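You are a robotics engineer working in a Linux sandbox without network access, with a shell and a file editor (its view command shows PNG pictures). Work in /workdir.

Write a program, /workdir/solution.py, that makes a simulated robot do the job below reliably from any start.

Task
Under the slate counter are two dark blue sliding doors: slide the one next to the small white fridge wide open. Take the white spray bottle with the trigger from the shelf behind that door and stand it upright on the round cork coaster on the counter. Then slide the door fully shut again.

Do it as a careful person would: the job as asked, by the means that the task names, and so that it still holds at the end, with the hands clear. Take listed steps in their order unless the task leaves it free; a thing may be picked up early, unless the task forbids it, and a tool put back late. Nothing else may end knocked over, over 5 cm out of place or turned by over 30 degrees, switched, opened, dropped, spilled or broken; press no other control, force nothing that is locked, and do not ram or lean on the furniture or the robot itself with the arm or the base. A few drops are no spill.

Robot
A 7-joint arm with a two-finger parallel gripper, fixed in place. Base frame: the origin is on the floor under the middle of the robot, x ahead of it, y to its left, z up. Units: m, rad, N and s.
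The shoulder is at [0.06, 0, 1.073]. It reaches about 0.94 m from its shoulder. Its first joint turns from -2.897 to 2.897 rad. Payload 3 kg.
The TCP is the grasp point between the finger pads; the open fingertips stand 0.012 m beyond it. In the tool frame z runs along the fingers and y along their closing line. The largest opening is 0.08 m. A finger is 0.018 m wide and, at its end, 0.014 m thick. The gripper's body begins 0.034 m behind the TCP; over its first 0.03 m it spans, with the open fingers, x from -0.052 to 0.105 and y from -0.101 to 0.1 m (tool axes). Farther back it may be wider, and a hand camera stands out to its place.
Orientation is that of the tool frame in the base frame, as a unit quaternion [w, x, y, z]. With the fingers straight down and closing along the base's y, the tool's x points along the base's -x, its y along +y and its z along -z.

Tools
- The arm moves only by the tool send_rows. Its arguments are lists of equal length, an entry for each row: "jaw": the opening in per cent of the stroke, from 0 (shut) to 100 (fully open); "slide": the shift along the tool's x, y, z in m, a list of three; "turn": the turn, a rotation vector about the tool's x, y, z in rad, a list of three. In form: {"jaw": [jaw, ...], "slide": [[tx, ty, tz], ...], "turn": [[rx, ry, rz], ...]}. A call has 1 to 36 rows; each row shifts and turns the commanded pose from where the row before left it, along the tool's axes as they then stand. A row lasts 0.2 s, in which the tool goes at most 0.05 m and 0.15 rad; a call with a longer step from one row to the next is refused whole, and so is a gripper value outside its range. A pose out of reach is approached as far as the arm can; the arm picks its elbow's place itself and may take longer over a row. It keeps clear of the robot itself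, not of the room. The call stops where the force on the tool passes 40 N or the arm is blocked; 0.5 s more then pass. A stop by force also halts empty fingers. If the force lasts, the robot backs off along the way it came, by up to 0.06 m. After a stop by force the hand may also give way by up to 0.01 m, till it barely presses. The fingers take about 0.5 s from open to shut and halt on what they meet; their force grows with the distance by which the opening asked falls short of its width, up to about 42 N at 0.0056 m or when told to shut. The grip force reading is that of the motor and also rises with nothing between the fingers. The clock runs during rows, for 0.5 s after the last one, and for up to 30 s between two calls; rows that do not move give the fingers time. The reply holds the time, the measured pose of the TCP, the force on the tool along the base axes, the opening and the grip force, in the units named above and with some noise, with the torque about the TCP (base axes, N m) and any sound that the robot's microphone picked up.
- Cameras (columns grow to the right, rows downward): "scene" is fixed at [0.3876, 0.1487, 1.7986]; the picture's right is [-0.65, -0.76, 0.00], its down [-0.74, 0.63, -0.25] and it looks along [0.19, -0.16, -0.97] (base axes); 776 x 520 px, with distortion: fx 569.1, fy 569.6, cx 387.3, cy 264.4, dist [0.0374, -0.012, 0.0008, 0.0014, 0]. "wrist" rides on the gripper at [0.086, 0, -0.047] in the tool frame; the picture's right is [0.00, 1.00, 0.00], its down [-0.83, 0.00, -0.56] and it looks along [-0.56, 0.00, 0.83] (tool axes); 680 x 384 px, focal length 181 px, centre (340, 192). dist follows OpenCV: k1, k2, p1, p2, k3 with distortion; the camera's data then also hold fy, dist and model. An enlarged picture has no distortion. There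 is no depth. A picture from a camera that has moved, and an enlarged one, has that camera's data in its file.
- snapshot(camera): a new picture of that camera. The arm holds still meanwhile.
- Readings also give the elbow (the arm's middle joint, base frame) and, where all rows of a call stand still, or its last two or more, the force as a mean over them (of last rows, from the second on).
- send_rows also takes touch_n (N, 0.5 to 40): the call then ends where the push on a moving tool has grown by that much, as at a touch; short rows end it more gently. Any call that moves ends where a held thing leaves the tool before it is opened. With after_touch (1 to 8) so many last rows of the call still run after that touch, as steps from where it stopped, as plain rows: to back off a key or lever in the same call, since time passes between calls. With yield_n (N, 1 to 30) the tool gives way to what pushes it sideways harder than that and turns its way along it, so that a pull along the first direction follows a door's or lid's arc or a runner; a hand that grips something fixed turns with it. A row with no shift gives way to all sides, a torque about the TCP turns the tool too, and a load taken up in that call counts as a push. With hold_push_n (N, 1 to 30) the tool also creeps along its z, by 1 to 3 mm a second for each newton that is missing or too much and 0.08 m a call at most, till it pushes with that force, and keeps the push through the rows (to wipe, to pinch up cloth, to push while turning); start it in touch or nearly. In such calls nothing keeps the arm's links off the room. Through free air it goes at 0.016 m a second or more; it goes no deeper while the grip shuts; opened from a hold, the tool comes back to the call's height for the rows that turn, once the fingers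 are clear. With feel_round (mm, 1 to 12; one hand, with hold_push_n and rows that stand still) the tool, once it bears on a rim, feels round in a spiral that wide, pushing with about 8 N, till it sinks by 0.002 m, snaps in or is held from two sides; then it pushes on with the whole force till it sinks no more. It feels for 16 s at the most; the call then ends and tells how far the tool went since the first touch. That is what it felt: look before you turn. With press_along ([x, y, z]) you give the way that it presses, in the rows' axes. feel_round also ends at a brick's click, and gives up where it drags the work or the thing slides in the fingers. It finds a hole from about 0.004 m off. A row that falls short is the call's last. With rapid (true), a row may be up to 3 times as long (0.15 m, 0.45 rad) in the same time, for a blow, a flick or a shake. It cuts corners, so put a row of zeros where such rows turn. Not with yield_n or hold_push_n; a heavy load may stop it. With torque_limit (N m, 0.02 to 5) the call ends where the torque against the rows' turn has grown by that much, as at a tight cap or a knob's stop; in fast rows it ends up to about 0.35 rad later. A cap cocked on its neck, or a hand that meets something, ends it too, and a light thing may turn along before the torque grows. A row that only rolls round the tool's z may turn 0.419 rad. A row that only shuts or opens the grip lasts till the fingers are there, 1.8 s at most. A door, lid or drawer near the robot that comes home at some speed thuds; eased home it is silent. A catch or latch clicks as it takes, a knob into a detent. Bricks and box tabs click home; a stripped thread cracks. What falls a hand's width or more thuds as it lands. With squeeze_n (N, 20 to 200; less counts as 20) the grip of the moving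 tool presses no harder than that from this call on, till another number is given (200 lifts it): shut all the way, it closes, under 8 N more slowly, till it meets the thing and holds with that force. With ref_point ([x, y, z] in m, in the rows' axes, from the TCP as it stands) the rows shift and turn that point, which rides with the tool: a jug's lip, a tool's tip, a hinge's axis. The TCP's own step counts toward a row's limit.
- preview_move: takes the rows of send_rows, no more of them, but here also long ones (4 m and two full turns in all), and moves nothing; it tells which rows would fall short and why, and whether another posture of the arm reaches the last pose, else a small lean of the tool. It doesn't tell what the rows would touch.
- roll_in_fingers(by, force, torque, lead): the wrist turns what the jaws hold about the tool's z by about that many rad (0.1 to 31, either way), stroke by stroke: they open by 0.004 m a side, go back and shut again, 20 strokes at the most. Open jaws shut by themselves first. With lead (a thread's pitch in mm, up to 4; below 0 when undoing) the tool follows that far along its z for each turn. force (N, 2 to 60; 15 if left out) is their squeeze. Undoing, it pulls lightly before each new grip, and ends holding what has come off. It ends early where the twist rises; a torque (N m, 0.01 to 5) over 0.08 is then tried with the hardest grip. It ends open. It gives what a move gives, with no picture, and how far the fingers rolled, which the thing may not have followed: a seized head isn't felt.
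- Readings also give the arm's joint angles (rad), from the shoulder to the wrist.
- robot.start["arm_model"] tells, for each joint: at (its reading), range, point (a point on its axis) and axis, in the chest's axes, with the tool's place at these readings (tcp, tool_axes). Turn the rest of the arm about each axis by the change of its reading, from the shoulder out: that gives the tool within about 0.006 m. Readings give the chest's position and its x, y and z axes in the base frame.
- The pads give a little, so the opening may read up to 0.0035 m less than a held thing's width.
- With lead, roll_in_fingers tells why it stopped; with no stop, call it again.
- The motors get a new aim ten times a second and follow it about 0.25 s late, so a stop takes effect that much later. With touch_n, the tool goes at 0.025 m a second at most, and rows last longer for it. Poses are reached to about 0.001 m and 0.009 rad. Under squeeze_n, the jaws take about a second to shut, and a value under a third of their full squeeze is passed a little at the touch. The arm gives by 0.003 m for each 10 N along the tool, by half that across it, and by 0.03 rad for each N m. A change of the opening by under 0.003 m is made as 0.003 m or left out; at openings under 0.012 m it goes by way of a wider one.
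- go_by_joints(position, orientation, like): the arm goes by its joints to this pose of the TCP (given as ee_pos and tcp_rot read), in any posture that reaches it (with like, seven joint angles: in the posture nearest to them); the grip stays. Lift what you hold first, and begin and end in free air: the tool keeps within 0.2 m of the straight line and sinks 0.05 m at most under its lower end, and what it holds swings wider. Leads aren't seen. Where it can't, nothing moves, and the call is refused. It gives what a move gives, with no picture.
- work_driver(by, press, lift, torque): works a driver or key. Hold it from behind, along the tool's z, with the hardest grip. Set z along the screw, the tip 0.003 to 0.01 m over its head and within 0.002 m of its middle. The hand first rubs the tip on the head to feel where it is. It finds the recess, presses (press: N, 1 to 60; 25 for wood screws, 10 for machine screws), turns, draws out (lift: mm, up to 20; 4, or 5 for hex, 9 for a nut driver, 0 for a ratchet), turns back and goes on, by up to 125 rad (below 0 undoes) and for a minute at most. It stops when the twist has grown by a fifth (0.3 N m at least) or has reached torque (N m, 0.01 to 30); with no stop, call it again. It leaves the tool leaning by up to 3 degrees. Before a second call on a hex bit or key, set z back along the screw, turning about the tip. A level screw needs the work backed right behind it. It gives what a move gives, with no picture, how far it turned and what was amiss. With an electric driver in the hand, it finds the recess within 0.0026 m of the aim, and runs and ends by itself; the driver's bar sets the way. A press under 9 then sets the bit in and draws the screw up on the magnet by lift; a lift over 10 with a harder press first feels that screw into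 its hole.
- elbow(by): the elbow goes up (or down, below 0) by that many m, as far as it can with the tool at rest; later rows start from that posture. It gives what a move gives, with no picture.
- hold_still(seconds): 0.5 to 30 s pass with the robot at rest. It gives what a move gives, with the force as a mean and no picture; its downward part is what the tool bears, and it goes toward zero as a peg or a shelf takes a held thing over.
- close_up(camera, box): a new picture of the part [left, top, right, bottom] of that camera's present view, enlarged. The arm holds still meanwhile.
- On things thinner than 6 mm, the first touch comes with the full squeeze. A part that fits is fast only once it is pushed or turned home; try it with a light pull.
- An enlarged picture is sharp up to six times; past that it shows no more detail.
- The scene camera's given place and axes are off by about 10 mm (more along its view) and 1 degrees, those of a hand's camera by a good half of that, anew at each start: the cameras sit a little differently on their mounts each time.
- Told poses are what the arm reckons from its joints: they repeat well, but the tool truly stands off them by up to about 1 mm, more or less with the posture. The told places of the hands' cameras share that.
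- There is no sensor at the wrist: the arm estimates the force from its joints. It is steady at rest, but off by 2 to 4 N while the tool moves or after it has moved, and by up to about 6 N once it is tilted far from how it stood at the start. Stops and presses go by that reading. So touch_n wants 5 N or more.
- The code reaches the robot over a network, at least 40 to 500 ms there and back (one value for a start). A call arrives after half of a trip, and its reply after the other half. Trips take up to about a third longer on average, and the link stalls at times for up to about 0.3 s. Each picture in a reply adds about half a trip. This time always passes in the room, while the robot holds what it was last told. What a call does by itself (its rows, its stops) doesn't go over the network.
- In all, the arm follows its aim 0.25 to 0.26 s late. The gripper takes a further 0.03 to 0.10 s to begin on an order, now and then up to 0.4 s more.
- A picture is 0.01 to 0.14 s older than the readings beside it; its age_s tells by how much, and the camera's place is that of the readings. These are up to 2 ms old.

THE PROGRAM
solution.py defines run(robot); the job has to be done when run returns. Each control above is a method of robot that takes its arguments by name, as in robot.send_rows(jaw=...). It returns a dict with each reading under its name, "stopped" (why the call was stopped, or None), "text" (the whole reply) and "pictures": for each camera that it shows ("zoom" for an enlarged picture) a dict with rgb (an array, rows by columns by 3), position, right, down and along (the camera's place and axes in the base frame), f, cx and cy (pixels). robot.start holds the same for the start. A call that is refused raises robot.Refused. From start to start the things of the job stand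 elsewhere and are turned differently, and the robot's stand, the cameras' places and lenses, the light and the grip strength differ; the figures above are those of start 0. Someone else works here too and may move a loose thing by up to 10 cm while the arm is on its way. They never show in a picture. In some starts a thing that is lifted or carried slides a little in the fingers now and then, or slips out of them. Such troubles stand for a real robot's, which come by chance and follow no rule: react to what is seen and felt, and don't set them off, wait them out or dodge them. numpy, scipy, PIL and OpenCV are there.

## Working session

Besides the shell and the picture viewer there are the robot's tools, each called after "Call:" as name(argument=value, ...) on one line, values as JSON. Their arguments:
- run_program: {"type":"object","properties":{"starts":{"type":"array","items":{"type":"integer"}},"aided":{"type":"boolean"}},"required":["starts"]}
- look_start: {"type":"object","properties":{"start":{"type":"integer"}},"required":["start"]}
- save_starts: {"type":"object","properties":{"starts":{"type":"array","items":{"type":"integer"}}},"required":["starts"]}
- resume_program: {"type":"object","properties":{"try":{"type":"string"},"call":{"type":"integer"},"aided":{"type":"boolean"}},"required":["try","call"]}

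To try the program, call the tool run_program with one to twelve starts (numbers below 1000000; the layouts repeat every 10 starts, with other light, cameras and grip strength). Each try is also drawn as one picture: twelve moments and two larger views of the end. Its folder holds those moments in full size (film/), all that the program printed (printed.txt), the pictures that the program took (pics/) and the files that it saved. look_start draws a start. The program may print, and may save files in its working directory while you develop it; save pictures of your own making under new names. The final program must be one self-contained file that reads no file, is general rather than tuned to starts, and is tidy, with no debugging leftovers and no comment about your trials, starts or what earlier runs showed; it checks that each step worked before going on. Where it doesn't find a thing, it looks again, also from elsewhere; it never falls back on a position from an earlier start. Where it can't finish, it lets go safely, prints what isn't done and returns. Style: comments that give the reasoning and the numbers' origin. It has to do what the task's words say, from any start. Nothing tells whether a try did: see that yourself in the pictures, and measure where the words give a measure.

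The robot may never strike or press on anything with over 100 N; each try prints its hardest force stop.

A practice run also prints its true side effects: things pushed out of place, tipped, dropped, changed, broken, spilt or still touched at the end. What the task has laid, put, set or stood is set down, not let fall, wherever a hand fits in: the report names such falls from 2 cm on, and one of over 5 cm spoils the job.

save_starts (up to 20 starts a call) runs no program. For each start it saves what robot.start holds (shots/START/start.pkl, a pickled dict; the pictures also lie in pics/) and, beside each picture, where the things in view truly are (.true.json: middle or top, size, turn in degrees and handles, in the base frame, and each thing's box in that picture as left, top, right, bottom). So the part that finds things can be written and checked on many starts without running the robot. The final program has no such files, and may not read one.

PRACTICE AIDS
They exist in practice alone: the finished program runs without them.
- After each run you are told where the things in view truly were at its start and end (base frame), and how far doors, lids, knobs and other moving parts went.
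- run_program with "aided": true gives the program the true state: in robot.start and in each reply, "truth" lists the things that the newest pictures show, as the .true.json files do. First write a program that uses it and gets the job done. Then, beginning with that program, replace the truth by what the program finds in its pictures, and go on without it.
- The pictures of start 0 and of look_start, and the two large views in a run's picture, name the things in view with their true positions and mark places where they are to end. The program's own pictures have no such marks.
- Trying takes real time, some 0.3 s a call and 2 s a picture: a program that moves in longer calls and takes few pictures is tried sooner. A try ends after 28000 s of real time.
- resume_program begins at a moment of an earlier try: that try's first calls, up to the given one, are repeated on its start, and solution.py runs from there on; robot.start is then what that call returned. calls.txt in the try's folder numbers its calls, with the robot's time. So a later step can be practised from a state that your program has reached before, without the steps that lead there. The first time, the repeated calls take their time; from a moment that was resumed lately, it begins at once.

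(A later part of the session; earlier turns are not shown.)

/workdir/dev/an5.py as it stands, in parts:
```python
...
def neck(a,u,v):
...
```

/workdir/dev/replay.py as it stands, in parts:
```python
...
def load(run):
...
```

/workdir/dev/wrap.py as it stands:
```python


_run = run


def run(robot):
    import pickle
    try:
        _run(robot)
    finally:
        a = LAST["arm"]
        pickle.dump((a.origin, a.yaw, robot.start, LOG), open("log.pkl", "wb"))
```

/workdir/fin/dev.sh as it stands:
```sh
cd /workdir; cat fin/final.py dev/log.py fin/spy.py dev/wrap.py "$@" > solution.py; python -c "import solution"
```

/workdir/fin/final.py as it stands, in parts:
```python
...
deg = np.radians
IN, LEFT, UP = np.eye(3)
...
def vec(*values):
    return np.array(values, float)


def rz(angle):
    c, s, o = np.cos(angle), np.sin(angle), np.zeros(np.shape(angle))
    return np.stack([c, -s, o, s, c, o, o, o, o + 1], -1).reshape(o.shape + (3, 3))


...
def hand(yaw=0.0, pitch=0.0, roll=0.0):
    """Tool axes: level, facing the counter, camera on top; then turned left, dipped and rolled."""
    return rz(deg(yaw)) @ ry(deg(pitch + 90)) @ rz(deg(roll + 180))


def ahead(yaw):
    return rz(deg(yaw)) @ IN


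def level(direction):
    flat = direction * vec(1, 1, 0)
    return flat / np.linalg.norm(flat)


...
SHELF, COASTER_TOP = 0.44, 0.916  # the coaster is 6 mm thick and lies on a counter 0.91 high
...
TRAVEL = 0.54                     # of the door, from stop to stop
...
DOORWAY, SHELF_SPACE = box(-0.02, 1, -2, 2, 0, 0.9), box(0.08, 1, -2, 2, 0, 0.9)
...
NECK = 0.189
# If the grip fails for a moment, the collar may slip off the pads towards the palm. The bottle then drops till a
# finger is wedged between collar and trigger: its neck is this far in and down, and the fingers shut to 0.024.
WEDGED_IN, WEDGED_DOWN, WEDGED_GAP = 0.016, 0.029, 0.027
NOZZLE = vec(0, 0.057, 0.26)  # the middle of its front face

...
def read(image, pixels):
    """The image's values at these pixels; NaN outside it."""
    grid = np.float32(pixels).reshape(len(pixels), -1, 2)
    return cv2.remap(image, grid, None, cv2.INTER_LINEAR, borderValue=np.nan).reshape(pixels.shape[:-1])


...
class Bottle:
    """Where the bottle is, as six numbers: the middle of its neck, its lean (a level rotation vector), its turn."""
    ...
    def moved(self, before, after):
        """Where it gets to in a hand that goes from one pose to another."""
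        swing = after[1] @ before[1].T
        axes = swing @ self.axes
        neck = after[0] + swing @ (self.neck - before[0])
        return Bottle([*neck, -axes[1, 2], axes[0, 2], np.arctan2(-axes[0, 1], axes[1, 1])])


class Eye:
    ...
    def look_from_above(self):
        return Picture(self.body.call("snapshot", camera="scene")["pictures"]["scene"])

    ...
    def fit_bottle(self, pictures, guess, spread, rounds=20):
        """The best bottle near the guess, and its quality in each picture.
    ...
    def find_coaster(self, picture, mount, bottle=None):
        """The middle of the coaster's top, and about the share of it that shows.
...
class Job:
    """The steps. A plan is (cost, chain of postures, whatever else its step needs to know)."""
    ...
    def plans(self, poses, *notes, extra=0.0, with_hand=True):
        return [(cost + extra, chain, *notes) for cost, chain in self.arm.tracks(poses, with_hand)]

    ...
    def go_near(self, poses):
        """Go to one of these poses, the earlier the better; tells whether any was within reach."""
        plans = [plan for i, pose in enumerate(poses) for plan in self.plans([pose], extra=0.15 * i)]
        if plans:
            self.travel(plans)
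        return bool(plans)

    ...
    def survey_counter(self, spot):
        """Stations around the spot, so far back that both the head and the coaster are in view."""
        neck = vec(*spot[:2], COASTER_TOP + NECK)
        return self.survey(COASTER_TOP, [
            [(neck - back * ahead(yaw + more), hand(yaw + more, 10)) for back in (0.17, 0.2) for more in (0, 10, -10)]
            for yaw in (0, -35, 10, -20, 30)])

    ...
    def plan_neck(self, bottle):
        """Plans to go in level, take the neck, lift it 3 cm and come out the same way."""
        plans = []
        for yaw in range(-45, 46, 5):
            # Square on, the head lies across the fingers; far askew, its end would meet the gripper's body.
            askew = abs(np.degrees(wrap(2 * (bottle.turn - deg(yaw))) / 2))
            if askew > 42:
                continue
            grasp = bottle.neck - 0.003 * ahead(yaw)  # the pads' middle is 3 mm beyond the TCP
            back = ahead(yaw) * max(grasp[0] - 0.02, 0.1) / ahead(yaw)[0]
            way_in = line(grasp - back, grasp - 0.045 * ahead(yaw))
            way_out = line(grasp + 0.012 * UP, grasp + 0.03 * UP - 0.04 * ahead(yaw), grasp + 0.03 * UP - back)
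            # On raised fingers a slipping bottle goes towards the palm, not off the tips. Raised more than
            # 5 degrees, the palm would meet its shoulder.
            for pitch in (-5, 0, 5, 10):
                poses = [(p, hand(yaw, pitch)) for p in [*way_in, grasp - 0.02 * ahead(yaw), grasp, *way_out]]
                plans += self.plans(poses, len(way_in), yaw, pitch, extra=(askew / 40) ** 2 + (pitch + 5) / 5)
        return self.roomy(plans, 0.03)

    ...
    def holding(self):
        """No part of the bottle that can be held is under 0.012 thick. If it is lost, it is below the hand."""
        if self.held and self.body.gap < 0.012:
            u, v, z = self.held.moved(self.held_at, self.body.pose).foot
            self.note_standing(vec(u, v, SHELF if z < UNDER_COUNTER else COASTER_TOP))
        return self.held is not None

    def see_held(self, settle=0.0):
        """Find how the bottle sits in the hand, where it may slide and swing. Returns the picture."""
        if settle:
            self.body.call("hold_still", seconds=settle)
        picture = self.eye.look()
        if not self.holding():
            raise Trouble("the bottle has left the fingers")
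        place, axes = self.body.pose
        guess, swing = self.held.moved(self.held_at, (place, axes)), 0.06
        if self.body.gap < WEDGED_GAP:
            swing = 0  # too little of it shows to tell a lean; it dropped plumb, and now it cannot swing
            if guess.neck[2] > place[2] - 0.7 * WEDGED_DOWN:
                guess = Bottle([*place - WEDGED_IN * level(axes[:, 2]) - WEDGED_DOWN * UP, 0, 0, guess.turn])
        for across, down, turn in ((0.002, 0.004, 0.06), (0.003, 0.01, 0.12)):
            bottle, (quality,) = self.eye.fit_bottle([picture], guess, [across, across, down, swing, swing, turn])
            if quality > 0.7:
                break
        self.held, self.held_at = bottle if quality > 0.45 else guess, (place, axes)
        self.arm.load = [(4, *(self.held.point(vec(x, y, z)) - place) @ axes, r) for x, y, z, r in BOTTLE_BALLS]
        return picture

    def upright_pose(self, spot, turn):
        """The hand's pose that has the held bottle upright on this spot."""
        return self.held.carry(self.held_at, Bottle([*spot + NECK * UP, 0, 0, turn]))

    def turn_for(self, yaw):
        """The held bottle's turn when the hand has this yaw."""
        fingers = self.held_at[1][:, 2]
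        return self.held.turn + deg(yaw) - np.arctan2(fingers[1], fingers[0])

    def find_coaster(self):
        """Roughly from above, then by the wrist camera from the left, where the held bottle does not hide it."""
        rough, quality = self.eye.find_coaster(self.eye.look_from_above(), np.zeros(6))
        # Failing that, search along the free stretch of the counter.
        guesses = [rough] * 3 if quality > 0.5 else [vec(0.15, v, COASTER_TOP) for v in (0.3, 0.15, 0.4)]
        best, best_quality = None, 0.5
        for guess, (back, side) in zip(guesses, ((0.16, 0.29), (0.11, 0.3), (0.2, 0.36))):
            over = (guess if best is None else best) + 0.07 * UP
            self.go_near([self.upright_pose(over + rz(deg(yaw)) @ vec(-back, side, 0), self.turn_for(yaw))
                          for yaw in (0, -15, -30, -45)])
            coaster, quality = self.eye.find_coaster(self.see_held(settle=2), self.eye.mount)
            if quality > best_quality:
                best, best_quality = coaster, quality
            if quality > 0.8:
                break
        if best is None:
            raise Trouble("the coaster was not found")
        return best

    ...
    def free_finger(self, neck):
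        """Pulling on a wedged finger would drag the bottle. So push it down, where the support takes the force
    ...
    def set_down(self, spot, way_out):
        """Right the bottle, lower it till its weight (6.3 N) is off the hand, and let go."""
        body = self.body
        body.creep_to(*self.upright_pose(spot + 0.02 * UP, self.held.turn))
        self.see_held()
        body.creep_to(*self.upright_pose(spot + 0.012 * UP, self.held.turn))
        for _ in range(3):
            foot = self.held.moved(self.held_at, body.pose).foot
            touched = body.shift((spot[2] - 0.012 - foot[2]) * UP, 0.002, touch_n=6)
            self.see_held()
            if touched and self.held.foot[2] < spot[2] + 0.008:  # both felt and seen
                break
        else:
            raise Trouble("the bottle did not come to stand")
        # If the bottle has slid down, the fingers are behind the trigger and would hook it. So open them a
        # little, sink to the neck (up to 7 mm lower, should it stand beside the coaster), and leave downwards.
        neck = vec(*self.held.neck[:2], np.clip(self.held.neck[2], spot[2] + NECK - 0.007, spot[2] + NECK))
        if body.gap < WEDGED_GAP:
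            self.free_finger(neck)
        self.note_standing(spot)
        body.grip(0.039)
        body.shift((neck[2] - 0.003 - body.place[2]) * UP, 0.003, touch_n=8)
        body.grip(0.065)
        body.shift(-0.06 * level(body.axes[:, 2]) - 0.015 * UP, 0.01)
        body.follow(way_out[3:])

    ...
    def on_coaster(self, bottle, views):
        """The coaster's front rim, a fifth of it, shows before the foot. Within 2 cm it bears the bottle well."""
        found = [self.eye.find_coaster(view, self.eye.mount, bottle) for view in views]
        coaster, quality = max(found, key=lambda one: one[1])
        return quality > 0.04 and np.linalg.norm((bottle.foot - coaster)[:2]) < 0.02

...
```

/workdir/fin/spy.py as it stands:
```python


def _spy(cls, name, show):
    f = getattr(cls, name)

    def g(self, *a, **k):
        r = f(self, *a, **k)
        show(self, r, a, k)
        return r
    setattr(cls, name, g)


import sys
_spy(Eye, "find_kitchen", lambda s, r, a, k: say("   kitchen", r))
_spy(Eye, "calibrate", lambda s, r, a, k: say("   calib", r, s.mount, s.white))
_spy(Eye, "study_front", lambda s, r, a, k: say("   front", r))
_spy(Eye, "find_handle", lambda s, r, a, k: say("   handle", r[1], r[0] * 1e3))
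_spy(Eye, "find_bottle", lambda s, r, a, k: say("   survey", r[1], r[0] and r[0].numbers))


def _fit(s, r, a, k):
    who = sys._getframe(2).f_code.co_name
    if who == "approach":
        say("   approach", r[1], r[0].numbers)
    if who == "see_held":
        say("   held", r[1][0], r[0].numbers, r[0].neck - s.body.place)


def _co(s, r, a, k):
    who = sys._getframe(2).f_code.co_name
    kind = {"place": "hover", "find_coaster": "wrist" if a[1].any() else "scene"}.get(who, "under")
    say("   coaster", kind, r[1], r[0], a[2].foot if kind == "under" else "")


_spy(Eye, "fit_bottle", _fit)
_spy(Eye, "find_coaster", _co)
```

```bash
cd /workdir && python - <<'E'
s=open('fin/final.py').read()
def rep(a,b):
    global s
    assert s.count(a)==1,(s.count(a),a)
    s=s.replace(a,b)
rep('''# If the grip fails for a moment, the collar may slip off the pads towards the palm. The bottle then drops till a
# finger is wedged between collar and trigger: its neck is this far in and down, and the fingers shut to 0.024.
WEDGED_IN, WEDGED_DOWN, WEDGED_GAP = 0.016, 0.029, 0.027
''','''# Hanging by its collar, the bottle may work its way behind the pads, which then shut to less than this. It stays
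# caught there, up to 0.02 nearer the palm, and drops 0.03 at most, till a finger is wedged behind the trigger.
BEHIND_PADS = 0.027
''')
rep('''        guess, swing = self.held.moved(self.held_at, (place, axes)), 0.06
        if self.body.gap < WEDGED_GAP:
            swing = 0  # too little of it shows to tell a lean; it dropped plumb, and now it cannot swing
            if guess.neck[2] > place[2] - 0.7 * WEDGED_DOWN:
                guess = Bottle([*place - WEDGED_IN * level(axes[:, 2]) - WEDGED_DOWN * UP, 0, 0, guess.turn])
        for across, down, turn in ((0.002, 0.004, 0.06), (0.003, 0.01, 0.12)):
            bottle, (quality,) = self.eye.fit_bottle([picture], guess, [across, across, down, swing, swing, turn])
''','''        guess = self.held.moved(self.held_at, (place, axes))
        if self.body.gap < BEHIND_PADS:
            guess = Bottle([*place - 0.016 * level(axes[:, 2]) - 0.02 * UP, 0, 0, guess.turn])
        for across, down in ((0.002, 0.004), (0.003, 0.01)):
            bottle, (quality,) = self.eye.fit_bottle([picture], guess, [across, across, down, 0.06, 0.06, 0.1])
''')
rep('''        """No part of the bottle that can be held is under 0.012 thick. If it is lost, it is below the hand."""
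        if self.held and self.body.gap < 0.012:
''','''        """Even from behind the pads, the neck keeps them 0.01 apart. If the bottle is lost, it is below the hand."""
        if self.held and self.body.gap < 0.004:
''')
rep('''        if body.gap < WEDGED_GAP:
            self.free_finger(neck)
''','''        if body.gap < BEHIND_PADS:
            self.free_finger(neck)
''')
rep('''        """Roughly from above, then by the wrist camera from the left, where the held bottle does not hide it."""
        rough, quality = self.eye.find_coaster(self.eye.look_from_above(), np.zeros(6))
        # Failing that, search along the free stretch of the counter.
        guesses = [rough] * 3 if quality > 0.5 else [vec(0.15, v, COASTER_TOP) for v in (0.3, 0.15, 0.4)]
        best, best_quality = None, 0.5
        for guess, (back, side) in zip(guesses, ((0.16, 0.29), (0.11, 0.3), (0.2, 0.36))):
            over = (guess if best is None else best) + 0.07 * UP
            self.go_near([self.upright_pose(over + rz(deg(yaw)) @ vec(-back, side, 0), self.turn_for(yaw))
                          for yaw in (0, -15, -30, -45)])
            coaster, quality''','''        """From above, which is good to 3 cm; then by the wrist camera, past either end of the held bottle's head."""
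        rough, quality = self.eye.find_coaster(self.eye.look_from_above(), np.zeros(6))
        best, best_quality = rough if quality > 0.5 else None, 0.5
        for back, side, v in ((0.16, 0.29, 0.3), (0.14, -0.38, 0.3), (0.11, 0.3, 0.15), (0.2, 0.36, 0.4)):
            # While it has not been seen, search along the free stretch of the counter.
            over = (vec(0.15, v, COASTER_TOP) if best is None else best) + 0.07 * UP
            self.go_near([self.upright_pose(over + rz(deg(yaw)) @ vec(-back, side, 0), self.turn_for(yaw))
                          for yaw in (0, -15, 15, -30, -45)])
            coaster, quality''')
rep('''            # On raised fingers a slipping bottle goes towards the palm, not off the tips. Raised more than
            # 5 degrees, the palm would meet its shoulder.
            for pitch in (-5, 0, 5, 10):
                poses = [(p, hand(yaw, pitch)) for p in [*way_in, grasp - 0.02 * ahead(yaw), grasp, *way_out]]
                plans += self.plans(poses, len(way_in), yaw, pitch, extra=(askew / 40) ** 2 + (pitch + 5) / 5)
''','''            # Best are fingers that are just raised, so that a slipping bottle does not go off their tips.
            # Raised more than 5 degrees, the palm would meet its shoulder.
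            for pitch in (-5, -2, 3, 8):
                poses = [(p, hand(yaw, pitch)) for p in [*way_in, grasp - 0.02 * ahead(yaw), grasp, *way_out]]
                plans += self.plans(poses, len(way_in), yaw, pitch, extra=(askew / 40) ** 2 + abs(pitch + 2) / 5)
''')
open('fin/final.py','w').write(s)
E
cat > dev/resume.py <<'E'


def run(robot):
    """Dev only: go on from a held bottle."""
    job = Job(robot)
    job.arm.origin, job.arm.yaw, job.eye.mount, job.eye.white = STATE
    job.door, job.door_moved = TRAVEL, True
    job.body.jaw = 0.0
    job.arm.keep_out[0] = SHELF_SPACE
    place, axes = job.body.pose
    f = level(axes[:, 2])
    job.held, job.held_at = Bottle([*place, 0, 0, np.arctan2(f[1], f[0])]), job.body.pose
    job.taken_from = vec(0.17, 0.15, SHELF)
    job.see_held()
    job.place()
    bottle, views = job.survey_counter(job.left_at)
    print("on coaster", job.on_coaster(bottle, views))
E
cat > dev/mkres.py <<'E'
import sys,os; sys.path.insert(0,'/workdir/dev')
from replay import *
j,L,W,at=load(sys.argv[1])
open('/workdir/dev/state.py','w').write("STATE = vec(*%s), %r, vec(*%s), vec(*%s)\n"%(j.arm.origin.tolist(),float(j.arm.yaw),j.eye.mount.tolist(),[float(x) for x in j.eye.white]))
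os.system('bash /workdir/fin/dev.sh dev/state.py dev/resume.py')
E
python dev/mkres.py 025_start115
```

```text
calib 0.7367729 [-0.0056 -0.001   0.0049  0.      0.     -0.0113]
front 4.349404397164283 [-0.0056 -0.001   0.0049  0.0027 -0.0051 -0.0123] [0. 0. 0.] 0.002813529580891629
```

Call:
resume_program(try="025_start115", call=120, aided=true)

```text
start 115: the program ran to its end; ended at 262 s after 38 calls; force stops 0; side effects: none; picture: runs/026_start115/film.png
truly, at the start (base frame, m): shelf cupboard sliding door middle [0.708, 0.02, 0.441], slid to 0.0 (shut 0.0, open 0.54); cork coaster middle [0.777, 0.018, 0.913], turned 123.0 degrees
truly, at the end (base frame, m): shelf cupboard sliding door middle [0.708, 0.56, 0.441], slid to 0.54 (shut 0.0, open 0.54); desengordurante bottle middle [0.792, 0.017, 1.051], turned -134.0 degrees; cork coaster middle [0.777, 0.018, 0.913], turned 123.0 degrees; desengordurante bottle trigger middle [0.818, 0.043, 1.141], turned to -0.0 degrees (shut 0.0, open 20.0); lid middle [0.97, 0.27, 1.143], turned -110.0 degrees; dish soap bottle middle [0.97, 0.27, 1.029], turned -110.0 degrees; salt crock lid middle [1.06, 0.07, 1.025], turned 180.0 degrees
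truly, parts that move: shelf cupboard sliding door slides from 0 (shut) to 540 (open) mm: 0 at the start, 0 to 540 on the way, 540 at the end; small fridge door turns from 0 (shut) to 112 (open) degrees: 0 at the start, 0 to 0 on the way, 0 at the end; sink cupboard sliding door slides from 0 (shut) to 540 (open) mm: 0 at the start, 0 to 0 on the way, 0 at the end; sink tap lever turns from 0 (shut) to 70 (open) degrees: 0 at the start, 0 to 0 on the way, 0 at the end; desengordurante bottle trigger turns from 0 (shut) to 20 (open) degrees: -0 at the start, -0 to -0 on the way, -0 at the end
on coaster True
```

```bash
cd /workdir; ls; wc -l fin/final.py; cat fin/dev.sh; cat runs/026_start115/trace.txt | cut -c1-260 | tail -80
```

```text
dev
fin
pics
runs
shots
solution.py
start0
1206 fin/final.py
cd /workdir; cat fin/final.py dev/log.py fin/spy.py dev/wrap.py "$@" > solution.py; python -c "import solution"
1 snapshot
        BOTTLE [0.0691 0.6965 1.119 ] yaw -39.1 tilt 2 [0.98 1.25] rel [-0.012   0.0099 -0.0649]
       COASTER [0.0884 0.2844 0.913 ] yaw 212.9 tilt 0 [0.91 0.92] rel [ 0.0073 -0.4021 -0.2709]
   held 0.97 [ 0.064   0.6957  1.1747 -0.022   0.0164 -0.7021] [-0.0171  0.0092 -0.0092]
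2 snapshot
   coaster scene 0.88 [0.058 0.284 0.916] 
3 go_by_j 200.4 [0.0816 0.6056 1.1824] F [ 1.7  3.4 -7.6] gap 0.0103 ff 26.2 q [ 1.26  0.73 -0.88  1.46 -1.39  0.93 -1.03] cl 0.133 sl 1.00 off 0.01  
        BOTTLE [0.07   0.6165 1.117 ] yaw -39.1 tilt 2 [0.98 1.25] rel [-0.0116  0.0108 -0.0654]
4 hold_st 203.2 [0.0817 0.6059 1.1827] F [ 2.2  3.1 -7.7] gap 0.0103 ff 26.3 q [ 1.26  0.73 -0.88  1.46 -1.39  0.92 -1.03] cl 0.133 sl 0.99   
        BOTTLE [0.07   0.6165 1.118 ] yaw -39.1 tilt 2 [0.98 1.25] rel [-0.0117  0.0105 -0.0647]
5 snapshot
   held 0.97 [ 0.0647  0.6153  1.1735 -0.0024  0.0015 -0.7029] [-0.017   0.0093 -0.0092]
   coaster wrist 0.0 [0.028 0.542 0.916] 
6 go_by_j 206.7 [0.0666 0.3804 1.4372] F [ 1.4  3.8 -7.8] gap 0.0103 ff 25.8 q [ 1.22  0.08 -1.02  1.6  -1.75  0.63 -1.3 ] cl 0.173 sl 1.11 off 0.06  
        BOTTLE [0.0536 0.3895 1.372 ] yaw -33.1 tilt 3 [1.24 1.51] rel [-0.013   0.0091 -0.0652]
7 go_by_j 208.6 [0.0012 0.0773 1.4747] F [ 1.2  3.5 -7.5] gap 0.0103 ff 26.3 q [ 1.25 -0.54 -1.28  1.65 -2.13  0.28 -1.52] cl 0.160 sl 0.73 off 0.06  
        BOTTLE [-0.0129  0.0856  1.41  ] yaw -26.1 tilt 3 [1.27 1.55] rel [-0.0141  0.0083 -0.0647]
8 go_by_j 210.7 [-0.0541 -0.094   1.282 ] F [ 2.3  3.5 -6.2] gap 0.0103 ff 26.3 q [ 1.28 -1.26 -1.43  1.72 -2.53 -0.01 -1.83] cl 0.162 sl 0.33 off 0.03  
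        BOTTLE [-0.0692 -0.0893  1.217 ] yaw -14.1 tilt 3 [1.08 1.35] rel [-0.0151  0.0047 -0.065 ]
9 go_by_j 212.0 [-0.0626 -0.0956  1.1829] F [ 1.9  3.8 -7.8] gap 0.0103 ff 25.8 q [ 1.29 -1.48 -1.51  1.75 -2.67 -0.12 -1.9 ] cl 0.172 sl 0.19 off 0.05  
        BOTTLE [-0.0782 -0.0923  1.118 ] yaw -9.1 tilt 3 [0.98 1.25] rel [-0.0156  0.0033 -0.0649]
10 hold_st 214.7 [-0.0625 -0.096   1.183 ] F [ 1.2  3.  -6.6] gap 0.0103 ff 25.6 q [ 1.29 -1.48 -1.51  1.75 -2.67 -0.11 -1.9 ] cl 0.172 sl 0.19   
11 snapshot
   held 0.97 [-0.0826 -0.0961  1.1733  0.0052 -0.0023 -0.1669] [-0.02   -0.0001 -0.0097]
   coaster wrist 0.98 [0.088 0.284 0.916] 
12 go_by_j 219.0 [-0.0408 -0.0474  1.3945] F [ 2.2  2.9 -6.8] gap 0.0103 ff 25.6 q [ 1.28 -0.9  -1.42  1.62 -2.31 -0.03 -1.7 ] cl 0.154 sl 0.55 off 0.02  
        BOTTLE [-0.0562 -0.0423  1.329 ] yaw -16.1 tilt 2 [1.19 1.47] rel [-0.0154  0.005  -0.0655]
13 go_by_j 220.9 [0.0148 0.1011 1.4954] F [ 1.4  2.6 -8.5] gap 0.0103 ff 25.7 q [ 1.27 -0.28 -1.45  1.52 -1.99  0.08 -1.42] cl 0.167 sl 0.65 off 0.03  
        BOTTLE [0.0011 0.1086 1.43  ] yaw -24.1 tilt 2 [1.29 1.57] rel [-0.0137  0.0074 -0.0654]
14 go_by_j 222.8 [0.0801 0.2485 1.4462] F [ 2.   3.7 -7.6] gap 0.0101 ff 26.1 q [ 1.27  0.3  -1.52  1.54 -1.64  0.21 -1.19] cl 0.157 sl 0.79 off 0.02  
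        BOTTLE [0.0674 0.2585 1.381 ] yaw -34.1 tilt 3 [1.24 1.52] rel [-0.0128  0.0099 -0.0652]
15 go_by_j 224.6 [0.1132 0.2978 1.2753] F [ 1.3  3.2 -8.3] gap 0.0101 ff 26.2 q [ 1.26  0.88 -1.6   1.7  -1.27  0.29 -0.97] cl 0.131 sl 0.85 off 0.02  
        BOTTLE [0.1035 0.3104 1.21  ] yaw -47.1 tilt 3 [1.07 1.35] rel [-0.0098  0.0126 -0.0653]
16 go_by_j 225.9 [0.1025 0.2695 1.1729] F [ 2.3  1.6 -9.6] gap 0.0101 ff 25.5 q [ 1.26  1.13 -1.6   1.83 -1.1   0.28 -0.88] cl 0.131 sl 0.60 off 0.01  
        BOTTLE [0.0944 0.2824 1.108 ] yaw -54.1 tilt 2 [0.97 1.25] rel [-0.0081  0.0129 -0.0649]
17 hold_st 228.7 [0.1026 0.2701 1.1737] F [ 1.1  2.4 -9. ] gap 0.0103 ff 26.2 q [ 1.26  1.13 -1.6   1.83 -1.1   0.28 -0.88] cl 0.131 sl 0.59   
        BOTTLE [0.0944 0.2834 1.109 ] yaw -54.1 tilt 3 [0.97 1.25] rel [-0.0082  0.0133 -0.0647]
18 snapshot
   held 0.97 [ 0.0887  0.2836  1.1643 -0.0113  0.0027 -0.9632] [-0.0138  0.0135 -0.0094]
   coaster hover 0.0 [0.278 0.514 0.916] 
19 send_ro 232.6 [0.1011 0.2702 1.1345] F [ 2.5  2.6 -8.1] gap 0.0103 ff 25.9 q [ 1.25  1.2  -1.57  1.85 -1.1   0.28 -0.79] cl 0.134 sl 0.53 {'touch_n': 8}  
        BOTTLE [0.0924 0.2844 1.07  ] yaw -54.1 tilt 3 [0.93 1.21] rel [-0.0087  0.0142 -0.0645]
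20 snapshot
        BOTTLE [0.0934 0.2844 1.069 ] yaw -54.1 tilt 3 [0.93 1.21] rel [-0.0077  0.0142 -0.0655]
   held 0.97 [ 0.0874  0.2844  1.1246  0.0018  0.0036 -0.9619] [-0.0137  0.0142 -0.0099]
21 send_ro 235.2 [0.1023 0.2699 1.1264] F [ 2.2  3.5 -7.5] gap 0.0103 ff 26.3 q [ 1.25  1.22 -1.56  1.85 -1.1   0.28 -0.78] cl 0.134 sl 0.51 {'touch_n': 8}  
        BOTTLE [0.0944 0.2834 1.062 ] yaw -54.1 tilt 3 [0.92 1.2 ] rel [-0.0079  0.0135 -0.0644]
22 send_ro 237.7 [0.1023 0.2691 1.1171] F [ 2.1  3.7 -0.6] gap 0.0103 ff 25.5 q [ 1.24  1.23 -1.55  1.85 -1.1   0.28 -0.76] cl 0.134 sl 0.50 {'touch_n': 6} stopped in row 9: the force on the tool changed by as much as was asked; the commanded pose now lies on 
        BOTTLE [0.0944 0.2834 1.052 ] yaw -54.1 tilt 3 [0.92 1.19] rel [-0.0079  0.0143 -0.0651]
23 snapshot
   held 0.96 [ 0.0884  0.2829  1.1079  0.0052  0.0038 -0.9595] [-0.0139  0.0138 -0.0092]
24 send_ro 241.1 [0.1018 0.2703 1.1156] F [ 1.1  2.6 -7.3] gap 0.0391 ff 0.0 q [ 1.25  1.23 -1.55  1.86 -1.1   0.28 -0.76] cl 0.134 sl 0.50 {}  
        BOTTLE [0.1004 0.2864 1.052 ] yaw -45.1 tilt 2 [0.92 1.19] rel [-0.0014  0.0161 -0.0636]
25 send_ro 242.0 [0.1019 0.2704 1.1155] F [ 1.8  3.3 -7.2] gap 0.0391 ff 0.1 q [ 1.25  1.23 -1.55  1.86 -1.1   0.28 -0.75] cl 0.134 sl 0.50 {}  
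26 send_ro 245.1 [0.0869 0.284  1.1069] F [ 3.4  2.4 -0.3] gap 0.0393 ff 0.0 q [ 1.31  1.23 -1.55  1.91 -1.1   0.3  -0.74] cl 0.132 sl 0.49 {}  
        BOTTLE [0.0884 0.2964 1.052 ] yaw -45.1 tilt 9 [0.91 1.19] rel [ 0.0015  0.0124 -0.0549]
27 send_ro 246.7 [0.0869 0.284  1.1068] F [ 3.2  2.1 -0.7] gap 0.0393 ff 0.5 q [ 1.31  1.23 -1.55  1.91 -1.1   0.3  -0.74] cl 0.132 sl 0.49 {}  
        BOTTLE [0.0884 0.2964 1.052 ] yaw -44.1 tilt 8 [0.91 1.19] rel [ 0.0015  0.0124 -0.0548]
28 send_ro 247.8 [0.087  0.2837 1.1028] F [3.6 3.2 0.1] gap 0.0393 ff 0.1 q [ 1.31  1.24 -1.54  1.91 -1.1   0.3  -0.73] cl 0.128 sl 0.49 {'touch_n': 8}  
        BOTTLE [0.0884 0.2974 1.052 ] yaw -44.1 tilt 9 [0.91 1.19] rel [ 0.0014  0.0137 -0.0508]
29 send_ro 249.5 [0.0871 0.2837 1.1019] F [3.1 2.6 0. ] gap 0.0653 ff 0.1 q [ 1.31  1.24 -1.54  1.91 -1.1   0.3  -0.73] cl 0.127 sl 0.48 {}  
        BOTTLE [0.1044 0.2834 1.051 ] yaw -44.1 tilt 0 [0.92 1.19] rel [ 0.0173 -0.0003 -0.0509]
30 send_ro 251.6 [0.044  0.3261 1.0868] F [ 2.1  2.1 -0.5] gap 0.0653 ff 0.1 q [ 1.48  1.23 -1.54  2.04 -1.08  0.37 -0.73] cl 0.118 sl 0.50 {}  
        BOTTLE [0.1034 0.2834 1.051 ] yaw -44.1 tilt 0 [0.92 1.19] rel [ 0.0594 -0.0427 -0.0358]
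31 go_by_j 252.6 [0.0425 0.3299 1.1146] F [ 1.2  2.4 -0.2] gap 0.0653 ff 0.1 q [ 1.5   1.17 -1.57  2.04 -1.09  0.38 -0.8 ] cl 0.145 sl 0.56 off 0.03  
32 go_by_j 254.0 [-0.0177  0.3902  1.1145] F [1.5 2.6 0.8] gap 0.0653 ff 0.1 q [ 1.75  1.12 -1.59  2.17 -1.04  0.51 -0.86] cl 0.156 sl 0.60 off 0.01  
33 go_by_j 255.8 [-0.056   0.3754  1.2126] F [2.4 1.9 0.1] gap 0.0653 ff 0.1 q [ 2.02  0.83 -1.9   2.28 -1.68  0.47 -0.58] cl 0.108 sl 0.76 off 0.03  
34 go_by_j 257.6 [-0.0711  0.3271  1.1712] F [1.  2.3 1.1] gap 0.0653 ff 0.1 q [ 2.25  0.52 -2.14  2.39 -2.36  0.45 -0.24] cl 0.110 sl 0.50 off 0.07  
35 go_by_j 259.0 [-0.0795  0.3135  1.1053] F [1.  2.2 0.6] gap 0.0653 ff 0.0 q [ 2.37  0.34 -2.26  2.44 -2.68  0.45 -0.1 ] cl 0.131 sl 0.18 off 0.10  
36 snapshot
37 go_by_j 261.3 [-0.066   0.356   1.1047] F [1.2 3.3 0.1] gap 0.0653 ff 0.1 q [ 2.23  0.34 -1.99  2.4  -1.99  0.6  -0.6 ] cl 0.136 sl 0.63 off 0.11  
38 snapshot
   survey [0.98 0.98] [ 0.1043  0.2825  1.1049  0.      0.     -0.7893]
   coaster under 0.28 [0.088 0.284 0.916] [0.1043 0.2825 0.9159]
   coaster under 0.28 [0.088 0.284 0.916] [0.1043 0.2825 0.9159]
```

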